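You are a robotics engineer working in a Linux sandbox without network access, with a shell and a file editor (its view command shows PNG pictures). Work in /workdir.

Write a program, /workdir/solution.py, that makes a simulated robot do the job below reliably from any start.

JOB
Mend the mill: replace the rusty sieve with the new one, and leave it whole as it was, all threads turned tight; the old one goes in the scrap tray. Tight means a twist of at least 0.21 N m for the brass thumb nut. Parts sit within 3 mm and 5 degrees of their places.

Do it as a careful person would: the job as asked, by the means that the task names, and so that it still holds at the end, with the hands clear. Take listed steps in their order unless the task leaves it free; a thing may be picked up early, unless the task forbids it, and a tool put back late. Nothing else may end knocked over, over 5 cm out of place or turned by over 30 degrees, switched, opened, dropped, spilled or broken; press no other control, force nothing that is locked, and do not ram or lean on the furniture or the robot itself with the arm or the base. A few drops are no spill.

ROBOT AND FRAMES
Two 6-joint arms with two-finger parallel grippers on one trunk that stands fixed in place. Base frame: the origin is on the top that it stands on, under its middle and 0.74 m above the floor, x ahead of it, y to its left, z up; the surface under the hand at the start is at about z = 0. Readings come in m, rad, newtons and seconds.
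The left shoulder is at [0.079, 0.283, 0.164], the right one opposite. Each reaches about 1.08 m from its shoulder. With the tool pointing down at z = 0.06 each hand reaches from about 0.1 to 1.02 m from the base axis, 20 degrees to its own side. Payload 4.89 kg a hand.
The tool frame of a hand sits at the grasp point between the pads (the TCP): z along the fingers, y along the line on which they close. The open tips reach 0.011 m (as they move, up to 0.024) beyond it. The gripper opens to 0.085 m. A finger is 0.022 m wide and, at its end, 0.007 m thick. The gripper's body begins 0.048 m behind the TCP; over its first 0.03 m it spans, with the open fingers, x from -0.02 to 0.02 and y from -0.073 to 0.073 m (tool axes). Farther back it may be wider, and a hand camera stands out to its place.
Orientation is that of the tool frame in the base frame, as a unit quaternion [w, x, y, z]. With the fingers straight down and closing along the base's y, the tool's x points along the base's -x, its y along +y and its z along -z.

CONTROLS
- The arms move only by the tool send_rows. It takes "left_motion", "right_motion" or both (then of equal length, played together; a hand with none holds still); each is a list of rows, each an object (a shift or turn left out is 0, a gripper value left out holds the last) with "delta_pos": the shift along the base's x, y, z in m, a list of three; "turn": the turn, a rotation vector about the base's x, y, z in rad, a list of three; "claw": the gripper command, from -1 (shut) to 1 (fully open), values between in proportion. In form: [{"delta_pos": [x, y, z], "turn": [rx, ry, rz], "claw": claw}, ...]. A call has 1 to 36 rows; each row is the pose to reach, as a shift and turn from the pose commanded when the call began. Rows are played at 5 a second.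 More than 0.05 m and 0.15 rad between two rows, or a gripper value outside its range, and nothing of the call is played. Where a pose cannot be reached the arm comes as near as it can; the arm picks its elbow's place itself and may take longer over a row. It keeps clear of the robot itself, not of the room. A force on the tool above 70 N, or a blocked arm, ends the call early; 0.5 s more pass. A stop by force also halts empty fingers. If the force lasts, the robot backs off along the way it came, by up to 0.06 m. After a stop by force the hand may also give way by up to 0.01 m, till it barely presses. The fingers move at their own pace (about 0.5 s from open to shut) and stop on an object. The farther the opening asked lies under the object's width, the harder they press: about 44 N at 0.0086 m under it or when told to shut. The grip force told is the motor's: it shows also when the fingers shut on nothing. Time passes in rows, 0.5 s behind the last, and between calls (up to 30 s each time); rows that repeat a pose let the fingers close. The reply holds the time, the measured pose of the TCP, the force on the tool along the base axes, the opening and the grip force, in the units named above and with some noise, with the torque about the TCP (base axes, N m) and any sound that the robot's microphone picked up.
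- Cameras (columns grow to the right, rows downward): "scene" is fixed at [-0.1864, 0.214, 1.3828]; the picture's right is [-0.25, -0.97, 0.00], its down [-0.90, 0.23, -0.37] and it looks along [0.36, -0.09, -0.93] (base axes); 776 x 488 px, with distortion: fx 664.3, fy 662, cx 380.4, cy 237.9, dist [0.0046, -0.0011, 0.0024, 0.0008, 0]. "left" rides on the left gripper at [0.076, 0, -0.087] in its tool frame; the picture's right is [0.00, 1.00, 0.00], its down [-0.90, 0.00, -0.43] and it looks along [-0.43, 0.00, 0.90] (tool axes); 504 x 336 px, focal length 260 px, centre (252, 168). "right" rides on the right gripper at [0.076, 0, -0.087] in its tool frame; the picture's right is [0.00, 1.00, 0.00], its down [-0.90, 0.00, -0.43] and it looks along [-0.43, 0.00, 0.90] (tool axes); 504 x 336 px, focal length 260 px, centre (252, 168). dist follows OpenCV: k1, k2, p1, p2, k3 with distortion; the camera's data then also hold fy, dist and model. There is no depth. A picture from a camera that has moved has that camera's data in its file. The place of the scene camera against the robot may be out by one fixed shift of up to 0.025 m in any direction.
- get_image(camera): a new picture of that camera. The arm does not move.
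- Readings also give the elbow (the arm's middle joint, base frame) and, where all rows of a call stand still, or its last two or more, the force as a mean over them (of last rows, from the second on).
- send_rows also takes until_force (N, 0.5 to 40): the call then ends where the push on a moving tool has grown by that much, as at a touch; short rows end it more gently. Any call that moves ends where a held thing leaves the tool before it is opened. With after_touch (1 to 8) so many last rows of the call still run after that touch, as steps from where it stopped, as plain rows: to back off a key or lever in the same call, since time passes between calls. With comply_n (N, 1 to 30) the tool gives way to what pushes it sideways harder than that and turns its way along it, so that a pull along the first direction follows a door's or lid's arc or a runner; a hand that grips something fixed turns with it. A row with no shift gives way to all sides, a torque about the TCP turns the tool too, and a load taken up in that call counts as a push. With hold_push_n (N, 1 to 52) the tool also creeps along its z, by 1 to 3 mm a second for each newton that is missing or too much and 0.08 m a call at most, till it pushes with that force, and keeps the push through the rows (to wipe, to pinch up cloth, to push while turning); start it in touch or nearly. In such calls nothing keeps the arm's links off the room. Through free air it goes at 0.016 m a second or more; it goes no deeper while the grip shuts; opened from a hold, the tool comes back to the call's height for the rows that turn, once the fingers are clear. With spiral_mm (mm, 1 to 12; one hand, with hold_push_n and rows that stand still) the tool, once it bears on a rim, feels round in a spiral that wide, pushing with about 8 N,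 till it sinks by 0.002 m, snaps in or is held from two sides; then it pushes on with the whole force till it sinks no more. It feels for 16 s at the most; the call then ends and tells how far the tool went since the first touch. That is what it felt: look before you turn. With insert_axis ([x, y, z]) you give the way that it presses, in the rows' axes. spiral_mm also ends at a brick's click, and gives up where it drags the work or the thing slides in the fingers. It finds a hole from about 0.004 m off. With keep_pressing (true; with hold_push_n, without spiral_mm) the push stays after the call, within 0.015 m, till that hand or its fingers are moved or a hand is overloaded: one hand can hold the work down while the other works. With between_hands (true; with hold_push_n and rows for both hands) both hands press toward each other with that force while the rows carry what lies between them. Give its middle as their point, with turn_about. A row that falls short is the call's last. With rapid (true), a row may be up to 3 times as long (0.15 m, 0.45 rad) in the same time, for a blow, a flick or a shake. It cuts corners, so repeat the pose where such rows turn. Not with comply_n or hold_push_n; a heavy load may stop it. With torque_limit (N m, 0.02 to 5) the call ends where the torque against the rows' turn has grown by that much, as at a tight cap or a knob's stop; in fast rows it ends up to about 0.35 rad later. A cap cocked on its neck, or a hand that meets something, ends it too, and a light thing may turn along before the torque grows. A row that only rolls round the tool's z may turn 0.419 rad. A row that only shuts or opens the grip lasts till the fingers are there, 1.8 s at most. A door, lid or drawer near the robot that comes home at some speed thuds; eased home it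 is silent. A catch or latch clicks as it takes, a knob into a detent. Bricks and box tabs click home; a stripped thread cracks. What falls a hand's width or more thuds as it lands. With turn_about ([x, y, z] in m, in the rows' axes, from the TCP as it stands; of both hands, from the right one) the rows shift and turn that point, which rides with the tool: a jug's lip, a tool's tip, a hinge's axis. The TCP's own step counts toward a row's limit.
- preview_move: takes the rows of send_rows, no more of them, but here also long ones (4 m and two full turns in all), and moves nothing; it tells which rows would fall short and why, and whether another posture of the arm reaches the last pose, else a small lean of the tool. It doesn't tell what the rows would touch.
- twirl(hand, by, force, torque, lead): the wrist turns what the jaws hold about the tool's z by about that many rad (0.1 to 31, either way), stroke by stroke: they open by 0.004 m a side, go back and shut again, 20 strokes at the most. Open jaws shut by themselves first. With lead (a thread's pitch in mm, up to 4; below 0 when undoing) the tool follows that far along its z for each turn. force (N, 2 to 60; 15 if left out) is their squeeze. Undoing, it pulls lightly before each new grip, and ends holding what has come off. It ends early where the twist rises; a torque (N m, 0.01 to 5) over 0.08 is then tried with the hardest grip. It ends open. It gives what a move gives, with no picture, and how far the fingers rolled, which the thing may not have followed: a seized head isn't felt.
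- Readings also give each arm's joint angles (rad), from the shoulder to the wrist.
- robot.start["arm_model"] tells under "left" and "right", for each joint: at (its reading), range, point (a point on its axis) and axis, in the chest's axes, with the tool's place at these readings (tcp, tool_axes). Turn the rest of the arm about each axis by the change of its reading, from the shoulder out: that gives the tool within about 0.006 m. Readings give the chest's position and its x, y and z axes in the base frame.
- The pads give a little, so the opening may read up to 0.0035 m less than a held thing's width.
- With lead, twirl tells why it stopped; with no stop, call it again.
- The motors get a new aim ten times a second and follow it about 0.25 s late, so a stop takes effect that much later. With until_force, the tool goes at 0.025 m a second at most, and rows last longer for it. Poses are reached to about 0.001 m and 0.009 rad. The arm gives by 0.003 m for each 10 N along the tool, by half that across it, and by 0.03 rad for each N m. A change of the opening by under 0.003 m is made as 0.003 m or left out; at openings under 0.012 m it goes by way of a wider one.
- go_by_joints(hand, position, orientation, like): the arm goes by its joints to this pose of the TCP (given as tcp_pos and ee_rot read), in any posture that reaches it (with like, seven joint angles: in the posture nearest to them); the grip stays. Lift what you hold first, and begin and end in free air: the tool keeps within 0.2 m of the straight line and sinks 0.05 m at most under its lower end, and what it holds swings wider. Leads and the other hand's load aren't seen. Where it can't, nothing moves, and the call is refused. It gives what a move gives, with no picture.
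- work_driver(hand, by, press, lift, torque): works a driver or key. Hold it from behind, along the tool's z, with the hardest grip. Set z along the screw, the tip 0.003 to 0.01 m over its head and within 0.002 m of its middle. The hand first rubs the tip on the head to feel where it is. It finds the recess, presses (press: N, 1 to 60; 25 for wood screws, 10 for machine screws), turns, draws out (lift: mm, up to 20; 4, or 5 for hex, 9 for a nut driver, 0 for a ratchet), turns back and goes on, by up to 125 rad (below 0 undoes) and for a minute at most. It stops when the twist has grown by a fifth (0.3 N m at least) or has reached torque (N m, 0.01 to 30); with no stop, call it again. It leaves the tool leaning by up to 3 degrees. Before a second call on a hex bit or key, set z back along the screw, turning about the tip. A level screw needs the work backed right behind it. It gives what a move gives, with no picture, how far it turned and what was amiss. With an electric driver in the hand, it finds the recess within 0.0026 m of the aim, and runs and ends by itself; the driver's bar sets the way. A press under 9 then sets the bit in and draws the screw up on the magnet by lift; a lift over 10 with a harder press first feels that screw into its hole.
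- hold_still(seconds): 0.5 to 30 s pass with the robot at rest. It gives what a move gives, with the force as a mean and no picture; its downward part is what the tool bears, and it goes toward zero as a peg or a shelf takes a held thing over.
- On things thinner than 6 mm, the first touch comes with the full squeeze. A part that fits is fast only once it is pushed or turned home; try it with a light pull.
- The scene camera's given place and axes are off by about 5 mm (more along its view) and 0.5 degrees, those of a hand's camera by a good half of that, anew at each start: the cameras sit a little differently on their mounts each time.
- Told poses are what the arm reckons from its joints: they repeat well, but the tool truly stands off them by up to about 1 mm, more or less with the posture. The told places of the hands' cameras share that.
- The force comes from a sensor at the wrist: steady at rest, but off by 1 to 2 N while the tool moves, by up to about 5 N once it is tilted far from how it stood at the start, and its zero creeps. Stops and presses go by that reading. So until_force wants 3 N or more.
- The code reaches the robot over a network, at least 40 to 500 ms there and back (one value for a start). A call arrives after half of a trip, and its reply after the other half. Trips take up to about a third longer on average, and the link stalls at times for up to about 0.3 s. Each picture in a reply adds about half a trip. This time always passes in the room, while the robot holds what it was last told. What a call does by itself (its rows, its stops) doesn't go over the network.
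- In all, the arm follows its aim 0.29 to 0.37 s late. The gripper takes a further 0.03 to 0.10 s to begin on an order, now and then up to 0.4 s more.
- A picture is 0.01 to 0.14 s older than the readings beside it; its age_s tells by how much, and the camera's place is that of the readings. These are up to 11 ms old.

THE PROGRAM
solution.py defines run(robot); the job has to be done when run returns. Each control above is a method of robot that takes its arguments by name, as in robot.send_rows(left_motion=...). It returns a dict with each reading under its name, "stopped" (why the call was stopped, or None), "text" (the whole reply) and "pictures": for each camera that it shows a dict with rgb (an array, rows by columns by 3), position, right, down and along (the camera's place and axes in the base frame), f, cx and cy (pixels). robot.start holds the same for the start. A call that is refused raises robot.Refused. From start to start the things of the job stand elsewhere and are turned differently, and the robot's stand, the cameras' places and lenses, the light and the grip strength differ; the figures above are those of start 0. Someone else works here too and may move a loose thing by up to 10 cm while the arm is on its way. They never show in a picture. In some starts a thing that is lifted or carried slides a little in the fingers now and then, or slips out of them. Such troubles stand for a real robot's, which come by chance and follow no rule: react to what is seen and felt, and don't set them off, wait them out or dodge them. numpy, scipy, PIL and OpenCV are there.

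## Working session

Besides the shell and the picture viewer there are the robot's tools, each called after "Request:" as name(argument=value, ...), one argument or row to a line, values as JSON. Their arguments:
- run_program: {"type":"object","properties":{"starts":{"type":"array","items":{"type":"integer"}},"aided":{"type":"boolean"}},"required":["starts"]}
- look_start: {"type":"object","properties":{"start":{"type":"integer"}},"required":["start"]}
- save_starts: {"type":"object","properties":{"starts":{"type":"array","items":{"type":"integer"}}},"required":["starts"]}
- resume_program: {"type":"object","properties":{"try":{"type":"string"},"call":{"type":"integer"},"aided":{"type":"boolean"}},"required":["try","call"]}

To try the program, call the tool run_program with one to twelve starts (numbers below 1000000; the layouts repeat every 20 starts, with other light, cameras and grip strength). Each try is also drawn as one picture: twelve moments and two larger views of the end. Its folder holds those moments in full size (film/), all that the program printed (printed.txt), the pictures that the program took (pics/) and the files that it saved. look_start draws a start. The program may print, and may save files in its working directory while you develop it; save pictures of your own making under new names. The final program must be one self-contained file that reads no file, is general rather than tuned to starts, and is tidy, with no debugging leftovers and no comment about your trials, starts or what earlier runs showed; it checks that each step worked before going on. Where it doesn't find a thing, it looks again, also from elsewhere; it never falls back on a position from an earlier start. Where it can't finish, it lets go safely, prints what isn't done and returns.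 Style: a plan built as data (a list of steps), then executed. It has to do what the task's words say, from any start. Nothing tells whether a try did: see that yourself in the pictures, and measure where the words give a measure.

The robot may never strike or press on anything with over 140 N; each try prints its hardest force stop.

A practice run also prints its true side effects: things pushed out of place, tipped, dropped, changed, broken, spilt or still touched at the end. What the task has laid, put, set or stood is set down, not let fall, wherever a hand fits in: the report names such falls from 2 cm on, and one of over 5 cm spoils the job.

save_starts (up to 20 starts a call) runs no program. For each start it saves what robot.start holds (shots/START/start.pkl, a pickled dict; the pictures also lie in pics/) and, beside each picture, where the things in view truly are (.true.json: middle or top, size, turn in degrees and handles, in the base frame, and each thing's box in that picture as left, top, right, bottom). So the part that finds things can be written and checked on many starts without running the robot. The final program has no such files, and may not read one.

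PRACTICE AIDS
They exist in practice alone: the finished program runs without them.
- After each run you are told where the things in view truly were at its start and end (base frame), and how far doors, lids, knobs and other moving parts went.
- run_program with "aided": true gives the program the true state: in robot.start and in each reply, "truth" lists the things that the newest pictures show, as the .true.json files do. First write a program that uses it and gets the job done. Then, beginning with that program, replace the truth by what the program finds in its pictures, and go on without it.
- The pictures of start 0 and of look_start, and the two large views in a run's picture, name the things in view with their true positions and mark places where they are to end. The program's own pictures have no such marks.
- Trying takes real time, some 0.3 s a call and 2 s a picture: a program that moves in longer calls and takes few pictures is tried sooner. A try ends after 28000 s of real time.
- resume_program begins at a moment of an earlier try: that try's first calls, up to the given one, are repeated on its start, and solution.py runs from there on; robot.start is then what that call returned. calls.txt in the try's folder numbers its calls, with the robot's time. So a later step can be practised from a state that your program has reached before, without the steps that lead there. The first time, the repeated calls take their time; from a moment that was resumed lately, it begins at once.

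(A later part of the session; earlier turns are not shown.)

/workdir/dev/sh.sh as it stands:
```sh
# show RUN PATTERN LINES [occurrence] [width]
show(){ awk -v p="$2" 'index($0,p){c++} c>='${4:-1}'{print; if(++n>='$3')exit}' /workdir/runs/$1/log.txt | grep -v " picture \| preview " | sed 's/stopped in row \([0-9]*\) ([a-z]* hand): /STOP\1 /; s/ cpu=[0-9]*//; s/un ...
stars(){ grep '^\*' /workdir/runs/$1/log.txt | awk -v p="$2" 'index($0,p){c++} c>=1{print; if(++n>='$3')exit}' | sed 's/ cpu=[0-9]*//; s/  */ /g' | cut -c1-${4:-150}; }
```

```bash
cd /workdir && . dev/sh.sh; F="mill mill\|^\* sink\|^\* hover\|^\* held\|^\* tray\|^\* confirm"; echo ---36; stars 019_start36 "DROP (" 200 135 | grep -v "$F" | grep -v "=====" | head -36; echo ---43; stars 019_start43 "DROP (" 300 135 | grep -v "$F\|hunt far\|=====\|handle" | head -40
```

```text
---36
* DROP ('thumb nut', 'off') at r=0.057
* !!!!! unscrew the thumb nut: the thumb nut slipped out of the fingers
* hunt far thumb nut p=[271.6 -20.4 59.2] yaw=-89.3 tilt=25.9 merit=0.50 ERR=[ 0.6 -0.3 -4.2] trueyaw=42.0 truetilt=89
* hunt near thumb nut p=[266.4 -15.2 62.8] yaw=-160.7 tilt=30.9 merit=0.48 ERR=[ 1.4 -0.4 -0.9] trueyaw=42.0 truetilt=89
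* hunt far thumb nut p=[263.1 -9. 55.8] yaw=7.1 tilt=21.3 merit=0.46 ERR=[-3. 6.6 -7.3] trueyaw=42.0 truetilt=89
* hunt near thumb nut p=[272.8 -19.7 61.3] yaw=70.8 tilt=21.8 merit=0.45 ERR=[ 1.9 -0.4 -1.8] trueyaw=42.0 truetilt=89
* hunt far thumb nut p=[233.1 24.5 103.5] yaw=70.8 tilt=98.1 merit=0.43 ERR=[-27.1 39.2 31.3] trueyaw=42.0 truetilt=89
* hunt far thumb nut p=[268.9 -12. 69.9] yaw=-28.4 tilt=75.7 merit=0.44 ERR=[-3.8 -0.8 1. ] trueyaw=42.0 truetilt=89
* hunt far thumb nut p=[274.6 -5.4 55.9] yaw=-41.0 tilt=69.6 merit=0.40 ERR=[ 4.4 5. -12.2] trueyaw=42.0 truetilt=89
* hunt far thumb nut p=[260. -27. 59.2] yaw=-52.1 tilt=41.6 merit=0.59 ERR=[-4.1 -4.9 -5.4] trueyaw=42.0 truetilt=89
* hunt near thumb nut p=[264. -18.7 62.2] yaw=115.2 tilt=33.5 merit=0.47 ERR=[ 0.6 -1.5 -1.7] trueyaw=42.0 truetilt=89
* !!!!! unscrew the thumb nut: the thumb nut was not found
* hunt far thumb nut p=[271.5 -24.3 58.1] yaw=67.2 tilt=32.9 merit=0.51 ERR=[ 1.6 -2. -5.7] trueyaw=42.0 truetilt=89
* hunt near thumb nut p=[269.9 -19.2 57.1] yaw=-122.2 tilt=19.6 merit=0.46 ERR=[ 0.1 0.9 -5.9] trueyaw=42.0 truetilt=89
* hunt far thumb nut p=[267.6 -12.1 57.8] yaw=132.5 tilt=9.0 merit=0.43 ERR=[-1.6 5.2 -4.8] trueyaw=42.0 truetilt=89
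* hunt far thumb nut p=[260.7 32.7 132.4] yaw=-99.7 tilt=85.7 merit=0.44 ERR=[-15. 54.2 62. ] trueyaw=42.0 truetilt=89
* hunt far thumb nut p=[274.2 -24.8 70.8] yaw=-142.9 tilt=92.2 merit=0.50 ERR=[ 0.7 -0.4 -0.5] trueyaw=42.0 truetilt=89
* hunt near thumb nut p=[269.5 -13.1 56.8] yaw=-118.3 tilt=28.3 merit=0.44 ERR=[ 1.2 0.9 -6.7] trueyaw=42.0 truetilt=89
* hunt far thumb nut p=[249.9 -29.9 68.5] yaw=-137.1 tilt=36.0 merit=0.36 ERR=[-20.9 -7.7 4.4] trueyaw=42.0 truetilt=89
* hunt far thumb nut p=[265.8 -20.8 60.3] yaw=-171.0 tilt=24.6 merit=0.61 ERR=[-1. 0.5 -2.9] trueyaw=42.0 truetilt=89
* hunt near thumb nut p=[262.9 -21.9 59.9] yaw=94.4 tilt=33.1 merit=0.49 ERR=[-1. -1.7 -3.9] trueyaw=42.0 truetilt=89
* !!!!! unscrew the thumb nut: the thumb nut was not found
* hunt far thumb nut p=[277.3 -29.2 62.6] yaw=-13.3 tilt=63.8 merit=0.49 ERR=[ 4.8 -5. -4.7] trueyaw=42.0 truetilt=89
* hunt near thumb nut p=[272.9 -22. 62.1] yaw=-97.3 tilt=25.6 merit=0.46 ERR=[ 2.1 -1.7 -1.3] trueyaw=42.0 truetilt=89
* hunt far thumb nut p=[266. -9.8 55.6] yaw=84.8 tilt=13.7 merit=0.43 ERR=[-1.6 6.3 -7.2] trueyaw=42.0 truetilt=89
* hunt far thumb nut p=[242.8 40. 130.8] yaw=-110.9 tilt=84.7 merit=0.45 ERR=[-18. 53.6 60.6] trueyaw=42.0 truetilt=89
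* hunt near thumb nut p=[271.4 -27.2 63.2] yaw=-136.7 tilt=53.0 merit=0.64 ERR=[ 1.3 -2.8 -2.7] trueyaw=42.0 truetilt=89
* choose right margin 0.005 thick 0.02 cost 0.30 take 93/30 leave 72/38 exits 1 crank p=[ 399.6 -183.7 61.1] yaw=-136.5 tilt=60.0 merit
* choose right margin 0.005 thick 0.02 cost 0.30 take 64/30 leave 63/30 exits 1 crank p=[ 362.9 -128.4 12. ] yaw=-117.0 tilt=0.0 merit=
* hunt far thumb nut p=[ 399.8 -220.9 11.7] yaw=139.3 tilt=8.0 merit=1.08 ERR=[ 0.4 -0.9 -0.9] trueyaw=24.0 truetilt=0
* hunt near thumb nut p=[ 400.2 -221.3 11.7] yaw=89.0 tilt=4.6 merit=1.05 ERR=[ 0.6 -0.9 -0.8] trueyaw=24.0 truetilt=0
* choose right margin 0.005 thick 0.032 cost 0.00 take -1/0 leave 3/0 exits 1 thumb nut p=[ 402.9 -248.4 12. ] yaw=93.0 tilt=0.0 merit=
* choose right margin 0.005 thick 0.02 cost 0.00 take 60/30 leave 90/30 exits 1 rusty sieve p=[ 228.9 -212.8 16. ] yaw=30.0 tilt=0.0 me
* choose left margin 0.005 thick 0.02 cost 0.00 take 0/30 leave 0/30 exits 1 new sieve p=[241. 12.2 48. ] yaw=0.0 tilt=0.0 merit=0.00
* choose right margin 0.005 thick 0.02 cost 0.00 take 62/0 leave 93/0 exits 1 crank p=[239. 14.3 54. ] yaw=-87.0 tilt=0.0 merit=0.00
* !!!!! put the crank back: the crank is not where it was expected
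---43
* DROP ('rusty sieve', 'off') at r=0.047
* !!!!! put the rusty sieve in the scrap tray: the rusty sieve slipped out of the fingers
* hunt near rusty sieve p=[244.2 44.1 98.8] yaw=-17.5 tilt=71.9 merit=1.01 ERR=[-0.3 1.7 1.5] trueyaw=-51.0 truetilt=72
* choose right margin 0.005 thick 0.02 cost 0.30 take 98/28 leave 89/45 exits 1 rusty sieve p=[ 400.4 -203.3 12. ] yaw=-61.1 tilt=0.0 m
* hunt near rusty sieve p=[ 400.8 -201.7 11.2] yaw=-0.8 tilt=0.1 merit=1.06 ERR=[-0.2 1.3 -0.8] trueyaw=-85.0 truetilt=0
* choose right margin 0.005 thick 0.02 cost 0.00 take 59/30 leave 60/30 exits 1 rusty sieve p=[ 215.7 -163.7 16. ] yaw=0.0 tilt=0.0 mer
* choose left margin 0.005 thick 0.02 cost 0.00 take 0/30 leave 0/30 exits 1 new sieve p=[243.2 63.6 48. ] yaw=0.0 tilt=0.0 merit=0.00
* choose left margin 0.005 thick 0.02 cost 0.00 take -59/0 leave -91/0 exits 1 crank p=[243.1 62.2 54. ] yaw=-91.1 tilt=0.0 merit=0.00
* choose left margin 0.005 thick 0.032 cost 0.00 take -31/0 leave -30/0 exits 1 thumb nut p=[242.4 61.8 146. ] yaw=180.0 tilt=0.0 merit
* DROP ('thumb nut', 'on') at r=0.064
* !!!!! put the thumb nut on the post: the thumb nut slipped out of the fingers
* hunt near thumb nut p=[259.7 35.6 79.3] yaw=-148.4 tilt=143.1 merit=0.78 ERR=[1.1 1. 0.5] trueyaw=27.0 truetilt=136
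* choose left margin 0.005 thick 0.02 cost 0.40 take -59/30 leave -0/30 exits 1 crank p=[255.5 315.8 61.1] yaw=-50.5 tilt=60.0 merit=0.
* !!!!! put the thumb nut on the post: the left hand was held up on its way
* choose left margin 0.005 thick 0.02 cost 0.40 take -21/30 leave 59/30 exits 1 crank p=[280.4 316.7 12. ] yaw=28.9 tilt=0.0 merit=0.00
* hunt near thumb nut p=[ 223. -249.9 26.6] yaw=-178.5 tilt=93.9 merit=0.43 ERR=[ -68.9 -585.4 4. ] trueyaw=126.0 truetilt=180
* hunt near thumb nut p=[291.2 342.9 10.2] yaw=79.1 tilt=3.1 merit=0.87 ERR=[-0.3 -1.1 -3.3] trueyaw=126.0 truetilt=180
* choose right margin 0.005 thick 0.032 cost 0.70 take 109/15 leave 59/15 exits 3 thumb nut p=[ 380.4 -103.3 12. ] yaw=28.9 tilt=0.0 me
* choose left margin 0.005 thick 0.02 cost 0.00 take 27/0 leave -91/0 exits 1 crank p=[240.7 61.4 54. ] yaw=-91.1 tilt=0.0 merit=0.00
* choose left margin 0.005 thick 0.032 cost 0.00 take -31/0 leave -30/0 exits 1 thumb nut p=[241.7 59.8 146. ] yaw=30.0 tilt=0.0 merit=
* !!!!! screw the thumb nut tight: the fingers did not get the thumb nut
* hunt near thumb nut p=[241.2 62.6 133.7] yaw=94.3 tilt=3.9 merit=0.86 ERR=[ 0.4 1.1 -4.8] trueyaw=75.0 truetilt=179
* choose right margin 0.005 thick 0.032 cost 0.00 take 4/4 leave -1/0 exits 3 thumb nut p=[360.4 -63.3 12. ] yaw=88.9 tilt=0.0 merit=0.
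* !!!!! screw the thumb nut tight: the thumb nut slipped out of the fingers
* hunt near thumb nut p=[322.6 -56.5 15.3] yaw=44.1 tilt=23.2 merit=0.63 ERR=[ 0.1 2.8 -4.9] trueyaw=-11.0 truetilt=90
* choose right margin 0.005 thick 0.032 cost 0.50 take -79/20 leave -31/15 exits 1 thumb nut p=[ 380.4 -123.3 12. ] yaw=88.9 tilt=0.0 m
* hunt near thumb nut p=[ 385.4 -126. 10.4] yaw=15.4 tilt=26.0 merit=0.56 ERR=[ 2.8 -3.3 -10. ] trueyaw=-142.0 truetilt=90
* choose right margin 0.005 thick 0.032 cost 0.30 take -47/11 leave -31/15 exits 1 thumb nut p=[ 380.4 -183.3 12. ] yaw=28.9 tilt=0.0 m
* hunt near thumb nut p=[ 400.3 -188.3 12.1] yaw=-14.5 tilt=2.9 merit=1.02 ERR=[ 0.4 1.3 -0.4] trueyaw=-50.0 truetilt=0
* choose right margin 0.005 thick 0.032 cost 0.00 take 75/0 leave 60/0 exits 1 thumb nut p=[246.3 60.6 146. ] yaw=-30.0 tilt=0.0 merit=
* !!!!! screw the thumb nut tight: the thumb nut slipped out of the fingers
* hunt near thumb nut p=[ 398.8 -186.6 12.4] yaw=84.5 tilt=2.5 merit=1.00 ERR=[-0.1 1. -0.1] trueyaw=-73.0 truetilt=0
* choose right margin 0.005 thick 0.032 cost 0.00 take -5/0 leave -0/0 exits 1 thumb nut p=[246.3 60.6 146. ] yaw=90.0 tilt=0.0 merit=0
* !!!!! screw the thumb nut tight: the thumb nut slipped out of the fingers
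* hunt near thumb nut p=[ 398.8 -185.6 12.3] yaw=114.3 tilt=3.1 merit=1.01 ERR=[-0.1 0.9 -0.2] trueyaw=-79.0 truetilt=0
* choose right margin 0.005 thick 0.032 cost 0.00 take 54/0 leave 60/0 exits 1 thumb nut p=[246.3 60.6 146. ] yaw=120.0 tilt=0.0 merit=
* inspect thumb nut p=[241.5 62.3 138.1] yaw=-91.1 tilt=0.0 merit=0.80 ERR=[0.5 1.3 0.6] trueyaw=-89.0 truetilt=0
* inspect crank p=[241.8 63. 54.4] yaw=-89.4 tilt=0.0 merit=0.64 ERR=[-0. 1. 0.4] trueyaw=-89.0 truetilt=0
```

```bash
cd /workdir && ls && wc -l src/*.py && cat src/10_geometry.py src/20_parts.py
```

```text
dev
pics
runs
shots
solution.py
src
src_old
src_v017
start0
v
  123 src/10_geometry.py
  217 src/20_parts.py
  221 src/30_vision.py
  193 src/40_arm.py
  119 src/50_room.py
  630 src/60_job.py
 1503 total
"""Mend the vegetable mill: swap its rusty sieve for the new one and build it up again.

The parts are found by matching their outlines in the pictures of the hand cameras. Grips and
paths are chosen against a point model of the work place, so a part that was moved or has slipped
out of the fingers is looked for, set upright where need be, and taken again. PLAN, at the end,
lists the steps. Lengths are in metres; yaw, lean, tilt and bearings are in degrees.
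"""
from contextlib import suppress
from dataclasses import dataclass, field, replace
from functools import cached_property, lru_cache
from itertools import islice, product

import cv2
import numpy as np
from scipy.ndimage import map_coordinates
from scipy.optimize import least_squares
from scipy.spatial import cKDTree
from scipy.spatial.transform import Rotation

# ---------------------------------------------------------------- geometry

X, Y, UP = np.eye(3)
DOWNWARD = np.diag([-1.0, 1.0, -1.0])


def unit(v):
    return v / np.maximum(np.linalg.norm(v, axis=-1, keepdims=True), 1e-12)


def rotation(vector):
    return Rotation.from_rotvec(vector).as_matrix()


def rotation_vector(matrix):
    return Rotation.from_matrix(matrix).as_rotvec()


def turn(axis, degrees):
    return rotation(np.multiply.outer(np.radians(degrees), axis))


def bearing(v):
    return np.degrees(np.arctan2(v[1], v[0]))


def wrap(degrees):
    return (degrees + 180) % 360 - 180


def level_distance(a, b):
    return np.linalg.norm((a - b)[..., :2], axis=-1)


def polar(radius, degrees, z=0.0):
    a = np.radians(degrees)
    return np.stack(np.broadcast_arrays(radius * np.cos(a), radius * np.sin(a), z), -1)


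def lattice(half, step):
    """Points of a regular grid about the origin, with the given half extent along each axis."""
    ticks = [np.arange(-round(h / step), round(h / step) + 1) * step for h in half]
    return np.stack(np.meshgrid(*ticks, indexing='ij'), -1).reshape(-1, len(half))


class Pose:
    """A rigid placement, or a stack of them: pose @ pose chains two, pose(points) carries points along."""

    def __init__(self, p=(0, 0, 0), r=np.eye(3)):
        self.p = np.array(p, float)
        self.r = np.array(np.broadcast_to(r, self.p.shape + (3,)), float)

    @staticmethod
    def stack(poses):
        return Pose([pose.p for pose in poses], [pose.r for pose in poses])

    def __getitem__(self, index):
        return Pose(self.p[index], self.r[index])

    def __call__(self, points):
        return np.asarray(points) @ self.r.swapaxes(-1, -2) + (self.p if self.p.ndim == 1 else self.p[:, None])

    def __matmul__(self, other):
        return Pose(self.p + np.einsum('...ij,...j->...i', self.r, other.p), self.r @ other.r)

    def __add__(self, shift):
        return Pose(self.p + shift, self.r)

    @property
    def inverse(self):
        return Pose(-np.einsum('...i,...ij->...j', self.p, self.r), self.r.swapaxes(-1, -2))

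    @property
    def z(self):
        return self.p[..., 2]

    @property
    def yaw(self):
        return bearing(self.r[:, 0])

    @property
    def tilt(self):
        return np.degrees(np.arccos(np.clip(self.r[..., 2, 2], -1, 1)))

    def at_height(self, z):
        return Pose([*self.p[:2], z], self.r)

    def backed(self, distance):
        return self + self.r[:, 2] * -distance

    def nudged(self, change, pivot=np.zeros(3)):
        """Shifted by change[:3] and turned by change[3:], in the outer axes, about its own point pivot."""
        r = rotation(change[..., 3:]) @ self.r
        return Pose(self.p + change[..., :3] + np.einsum('...ij,...j->...i', self.r - r, pivot), r)


def upright(p, yaw=0.0):
    return Pose(p, turn(UP, yaw))


def pointing_down(yaw=0.0, lean=0.0):
    """Tool axes with the fingers down. The hand leans toward the bearing yaw, away from its camera."""
    return turn(UP, yaw) @ turn(Y, lean) @ DOWNWARD

# ---------------------------------------------------------------- the things of the job

BOARD_Z, TRAY_FLOOR_Z = 0.012, 0.016
BOARD_MIDDLE, BOARD_HALF = (0.06, 0.0), (0.15, 0.32)        # from the mill, short of the board's edges
RIM_RADIUS, RIM_Z = 0.100, 0.117
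BOWL_WALL = [0.044, 0.060, RIM_Z], [0.058, 0.058, 0.098]    # heights, radii
POST_TOP = 0.158
HANDLE_Z = 0.107
THREAD_LENGTH, PITCH = 0.008, 0.00125
SIDES = unit(lattice((1, 1, 1), 0.25)[np.abs(lattice((1, 1, 1), 0.25)).max(1) == 1])


def ring(radius, z):
    """Points and tangents of a level circle."""
    degrees = np.linspace(0, 360, int(np.clip(radius * 2500, 16, 120)), endpoint=False)
    return polar(radius, degrees, z), polar(1, degrees + 90)


def stroke(corners, step=0.003):
    """Points and tangents of a polyline."""
    points, tangents = [], []
    for a, b in zip(np.array(corners[:-1]), np.array(corners[1:])):
        count = max(1, round(np.linalg.norm(b - a) / step))
        points.append(a + np.outer((np.arange(count) + 0.5) / count, b - a))
        tangents.append(np.tile(unit(b - a), (count, 1)))
    return np.vstack(points), np.vstack(tangents)


def square(half, z, corner=0.0):
    """Points and tangents of a level square, without the ends of its sides."""
    points, tangents = stroke([(half, corner - half, z), (half, half - corner, z)], 0.005)
    quarters = Pose(np.zeros((4, 3)), turn(UP, np.arange(4) * 90))
    return quarters(points).reshape(-1, 3), quarters(tangents).reshape(-1, 3)


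def lathe(*profile, step=0.006):
    """Points on the round surface that has this profile of (radius, z) corners."""
    corners = [(radius, 0, z) for radius, z in profile]
    return np.vstack([polar(radius, np.linspace(0, 360, 4 + int(2 * np.pi * radius / step), endpoint=False), z)
                      for radius, _, z in [*corners, *stroke(corners, step)[0]]])


@dataclass(eq=False)
class Grip:
    """A way to hold a part. Its poses are given in the frame of the part."""
    tool: Pose              # the tool as it holds the part
    thickness: float        # what the jaws then span
    cost: float
    play: float = 0.018     # by how much the open jaws are wider
    entry: Pose = None      # the tool as it comes to the part, if a finger first has to hoist that
    hoist: Pose = Pose()    # where this brings the part

    def __post_init__(self):
        self.entry = self.entry or self.tool

    @property
    def opening(self):
        return self.thickness + self.play

    @property
    def squeeze(self):
        return max(self.thickness - 0.009, 0.0)


def grips_across(height, thickness, yaws, leans, touches):
    """Grips across a round section. Leans, and touches (x and z of the section on the pads), come best first."""
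    return [Grip(Pose((0, 0, height), pointing_down(yaw, lean)) @ Pose((-x, 0, -z)), thickness,
                 0.3 * (lean != leans[0]) + 0.1 * (lean < 0) + 0.2 * rank)
            for yaw, lean, (rank, (x, z)) in product(yaws, leans, enumerate(touches))]


@dataclass(eq=False)
class Shape:
    """A thing in its own frame: z up its axis, the origin under its middle."""
    name: str
    colour: str
    patch: np.ndarray                             # points that show the colour
    body: np.ndarray                              # points on its surface
    edges: list                                   # (points, tangents) of its sharp edges
    rounds: list = field(default_factory=list)    # cylinders on the axis: (radius, bottom, top)
    balls: list = field(default_factory=list)     # (centre, radius)
    screens: list = field(default_factory=list)   # points on pieces that stand out and hide other things
    grips: list = field(default_factory=list)
    seat: float = 0.0                             # its height in the mill
    rest_tilts: tuple = (0,)                      # tilts at which it may be put down, best first
    yaw_shows: bool = False

    @cached_property
    def middle(self):
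        return (self.body.min(0) + self.body.max(0)) / 2

    @cached_property
    def size(self):
        return np.ptp(self.body, axis=0).max()

    @cached_property
    def radius(self):
        return np.hypot(*self.body.T[:2]).max()

    @cached_property
    def sketches(self):
        """Its outline from each of SIDES, thinned to one length."""
        outlines = [np.array(self.outline(self.middle + 0.2 * side)) for side in SIDES]
        return np.array([lines[:, np.linspace(0, lines.shape[1] - 1, 90).astype(int)] for lines in outlines])

    def outline(self, eye):
        """Points and tangents of the edges and silhouettes that can be seen from eye."""
        pieces = list(self.edges)
        for radius, bottom, top in self.rounds:
            if (top - bottom) * np.hypot(*eye[:2]) > 0.003 * np.linalg.norm(eye):
                spread = np.degrees(np.arccos(min(1.0, radius / np.hypot(*eye[:2]))))
                for side in (bearing(eye) - spread, bearing(eye) + spread):
                    pieces.append(stroke([polar(radius, side, bottom), polar(radius, side, top)]))
        for centre, radius in self.balls:
            sight = unit(eye - centre)
            across = unit(np.cross(sight, X if abs(sight[0]) < 0.9 else Y))
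            axes = np.array([across, np.cross(sight, across), sight])
            points, tangents = ring(radius, 0.0)
            pieces.append((centre + points @ axes, tangents @ axes))
        points, tangents = (np.vstack(column) for column in zip(*pieces))
        seen = ~self.hides(points, eye)
        return points[seen], tangents[seen]

    def hides(self, points, eye, slack=0.0004):
        ray = eye - points
        hidden = np.zeros(len(points), bool)
        rise = np.where(np.abs(ray[:, 2]) < 1e-9, 1e-9, ray[:, 2])
        nearest = -np.sum(points[:, :2] * ray[:, :2], 1) / np.maximum(np.sum(ray[:, :2] ** 2, 1), 1e-12)
        for radius, bottom, top in self.rounds:
            ends = np.sort([(bottom + slack - points[:, 2]) / rise, (top - slack - points[:, 2]) / rise], 0)
            first, last = np.maximum(ends[0], 0), np.minimum(ends[1], 1)
            passing = points + ray * np.minimum(np.maximum(nearest, first), last)[:, None]
            hidden |= (first < last) & (np.hypot(passing[:, 0], passing[:, 1]) < radius - slack)
        for centre, radius in self.balls:
            along = np.maximum(np.sum((centre - points) * unit(ray), 1), 0)
            hidden |= np.linalg.norm(points + unit(ray) * along[:, None] - centre, axis=1) < radius - slack
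        return hidden


ALL_ROUND = np.arange(0, 360, 30)


def rim_grip(yaw, roll, hoist, depth, gap):
    """A pinch on the rim of a sieve that lies hub down. One finger comes in depth under the rim, at a gap from it,
    and hoists it about the far side of the rim."""
    frame, axes = upright(0.002 * UP, yaw), turn(Y, -90) @ turn(UP, roll)
    tip = Pose(r=turn(Y, hoist))
    entry = Pose(0.054 * X, tip.r) @ Pose((0.0235 - depth, 0, gap - 0.009), axes)
    return Grip(frame @ Pose(0.062 * X, axes), 0.004, 3.0 + hoist / 100 + 0.2 * (depth < 0.01) + 0.2 * (gap < 0.003),
                entry=frame @ entry, hoist=frame @ Pose(-0.054 * X) @ tip @ Pose(0.054 * X) @ frame.inverse)


RIM_GRIPS = [rim_grip(*numbers) for numbers in
             product(range(0, 360, 15), (-90, 90), (10, 22, 35), (0.013, 0.008), (0.004, 0.0015))]


def sieve_shape(name, colour):
    return Shape(name, colour,
                 patch=np.vstack([polar(radius, ALL_ROUND, 0.002) for radius in (0.025, 0.042)]),
                 body=lathe((0.054, 0.0), (0.054, 0.004), (0.050, 0.002), (0.010, 0.002), (0.010, 0.024)),
                 edges=[ring(0.0544, 0.0025), ring(0.0508, 0.003), ring(0.0102, 0.024), ring(0.010, 0.002),
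                        ring(0.0038, 0.024), ring(0.0038, 0.0), ring(0.053, 0.0)],
                 rounds=[(0.0544, 0.0, 0.0025), (0.0102, 0.002, 0.024)],
                 grips=RIM_GRIPS + grips_across(0.0167, 0.020, ALL_ROUND, (30, 0, 15, 45, 60, -15, -30, -45, -60),
                                                [(0, 0.0154), (0, 0.019)]),
                 seat=0.048, rest_tilts=(0, 30, 50))


OLD_SIEVE = sieve_shape('rusty sieve', 'rust')
NEW_SIEVE = sieve_shape('new sieve', 'white')

NUT = Shape('thumb nut', 'brass',
            patch=polar(0.010, ALL_ROUND, 0.012),
            body=lathe((0.008, 0.0), (0.008, 0.007), (0.0158, 0.007), (0.0158, 0.017), (0.005, 0.017)),
            edges=[ring(0.0151, 0.017), ring(0.0159, 0.0075), ring(0.004, 0.017), ring(0.004, 0.0),
                   ring(0.008, 0.0), ring(0.008, 0.0075)],
            rounds=[(0.0151, 0.015, 0.017), (0.0159, 0.0075, 0.0158), (0.008, 0.0, 0.0075)],
            grips=grips_across(0.012, 0.032, ALL_ROUND, (0, *range(-165, 181, 15)),
                               [(0, 0.016), (0, 0.020), (0.007, 0.020), (-0.007, 0.020)]),
            seat=0.138, rest_tilts=(0, 44, 70, 90, 180))

BLADE_DEGREES = np.linspace(-102, 170, 55)
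BLADE = polar(0.0493, BLADE_DEGREES, np.interp(BLADE_DEGREES, [75, 110, 140, 170], [0.001, 0.004, 0.0115, 0.023]))
LEVER = [stroke([(0.010, y, 0.078), (0.062, y, 0.078)]) for y in (-0.007, 0.007)]
KNOB = np.array([0.07, 0.0, 0.110])
KNOB_BODY = lathe((0.008, 0.076), (0.0115, 0.112), (0.005, 0.120)) + KNOB * X
CRANK = Shape('crank', 'red',
              patch=KNOB - np.outer(np.linspace(-0.004, 0.022, 6), UP),
              body=np.vstack([lathe((0.0125, 0.0), (0.0125, 0.019), (0.010, 0.019), (0.010, 0.0845)),
                              *(BLADE * [share, share, 1] for share in (0.5, 0.75, 1)),
                              *(points for points, _ in LEVER), KNOB_BODY]),
              edges=[ring(0.0102, 0.0845), ring(0.004, 0.0845), *LEVER,
                     stroke([BLADE[0] * [0.3, 0.3, 1], *BLADE, BLADE[-1] * [0.3, 0.3, 1]], 0.004)],
              rounds=[(0.0125, 0.0, 0.019), (0.0102, 0.019, 0.0845)],
              balls=[(KNOB, 0.0115)],
              screens=[np.vstack([points for points, _ in LEVER]), KNOB_BODY],
              grips=(grips_across(0.0686, 0.020, (0, 180), (0,), [(0, 0.0154)])
                     + grips_across(0.050, 0.020, ALL_ROUND, (0, *range(-135, 136, 15)), [(0, 0.012)])),
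              seat=0.054, rest_tilts=(0, 25, 110), yaw_shows=True)

# The mill's x points along its handle.
HANDLE = Pose(HANDLE_Z * UP, turn(Y, 90))(lathe((0.0125, 0.105), (0.0125, 0.205)))
LEG = np.vstack([lathe((0.007, BOARD_Z), (0.007, 0.018)) + 0.094 * X,
                 *(stroke([(0.094, y, 0.018), (0.062, y, 0.062)])[0] for y in (-0.003, 0.003))])
MILL = Shape('mill', 'white',
             patch=polar(0.085, ALL_ROUND, 0.096),
             body=np.vstack([lathe((0.059, 0.044), (0.059, 0.060), (RIM_RADIUS, RIM_Z), step=0.004),
                             lathe((0.054, 0.044), (0.004, 0.044), (0.004, POST_TOP)),
                             *(LEG @ turn(UP, degrees).T for degrees in (0, 120, 240)), HANDLE]),
             edges=[ring(RIM_RADIUS, RIM_Z), ring(RIM_RADIUS - 0.0036, RIM_Z), ring(0.0033, POST_TOP)],
             screens=[HANDLE])

TRAY = Shape('scrap tray', 'blue',
             patch=lattice((0.06, 0.06, 0), 0.03),
             body=np.vstack([square(0.080, z)[0] for z in (0.0, 0.007, 0.014)]),
             edges=[square(0.080, 0.012, 0.015)], yaw_shows=True)
```

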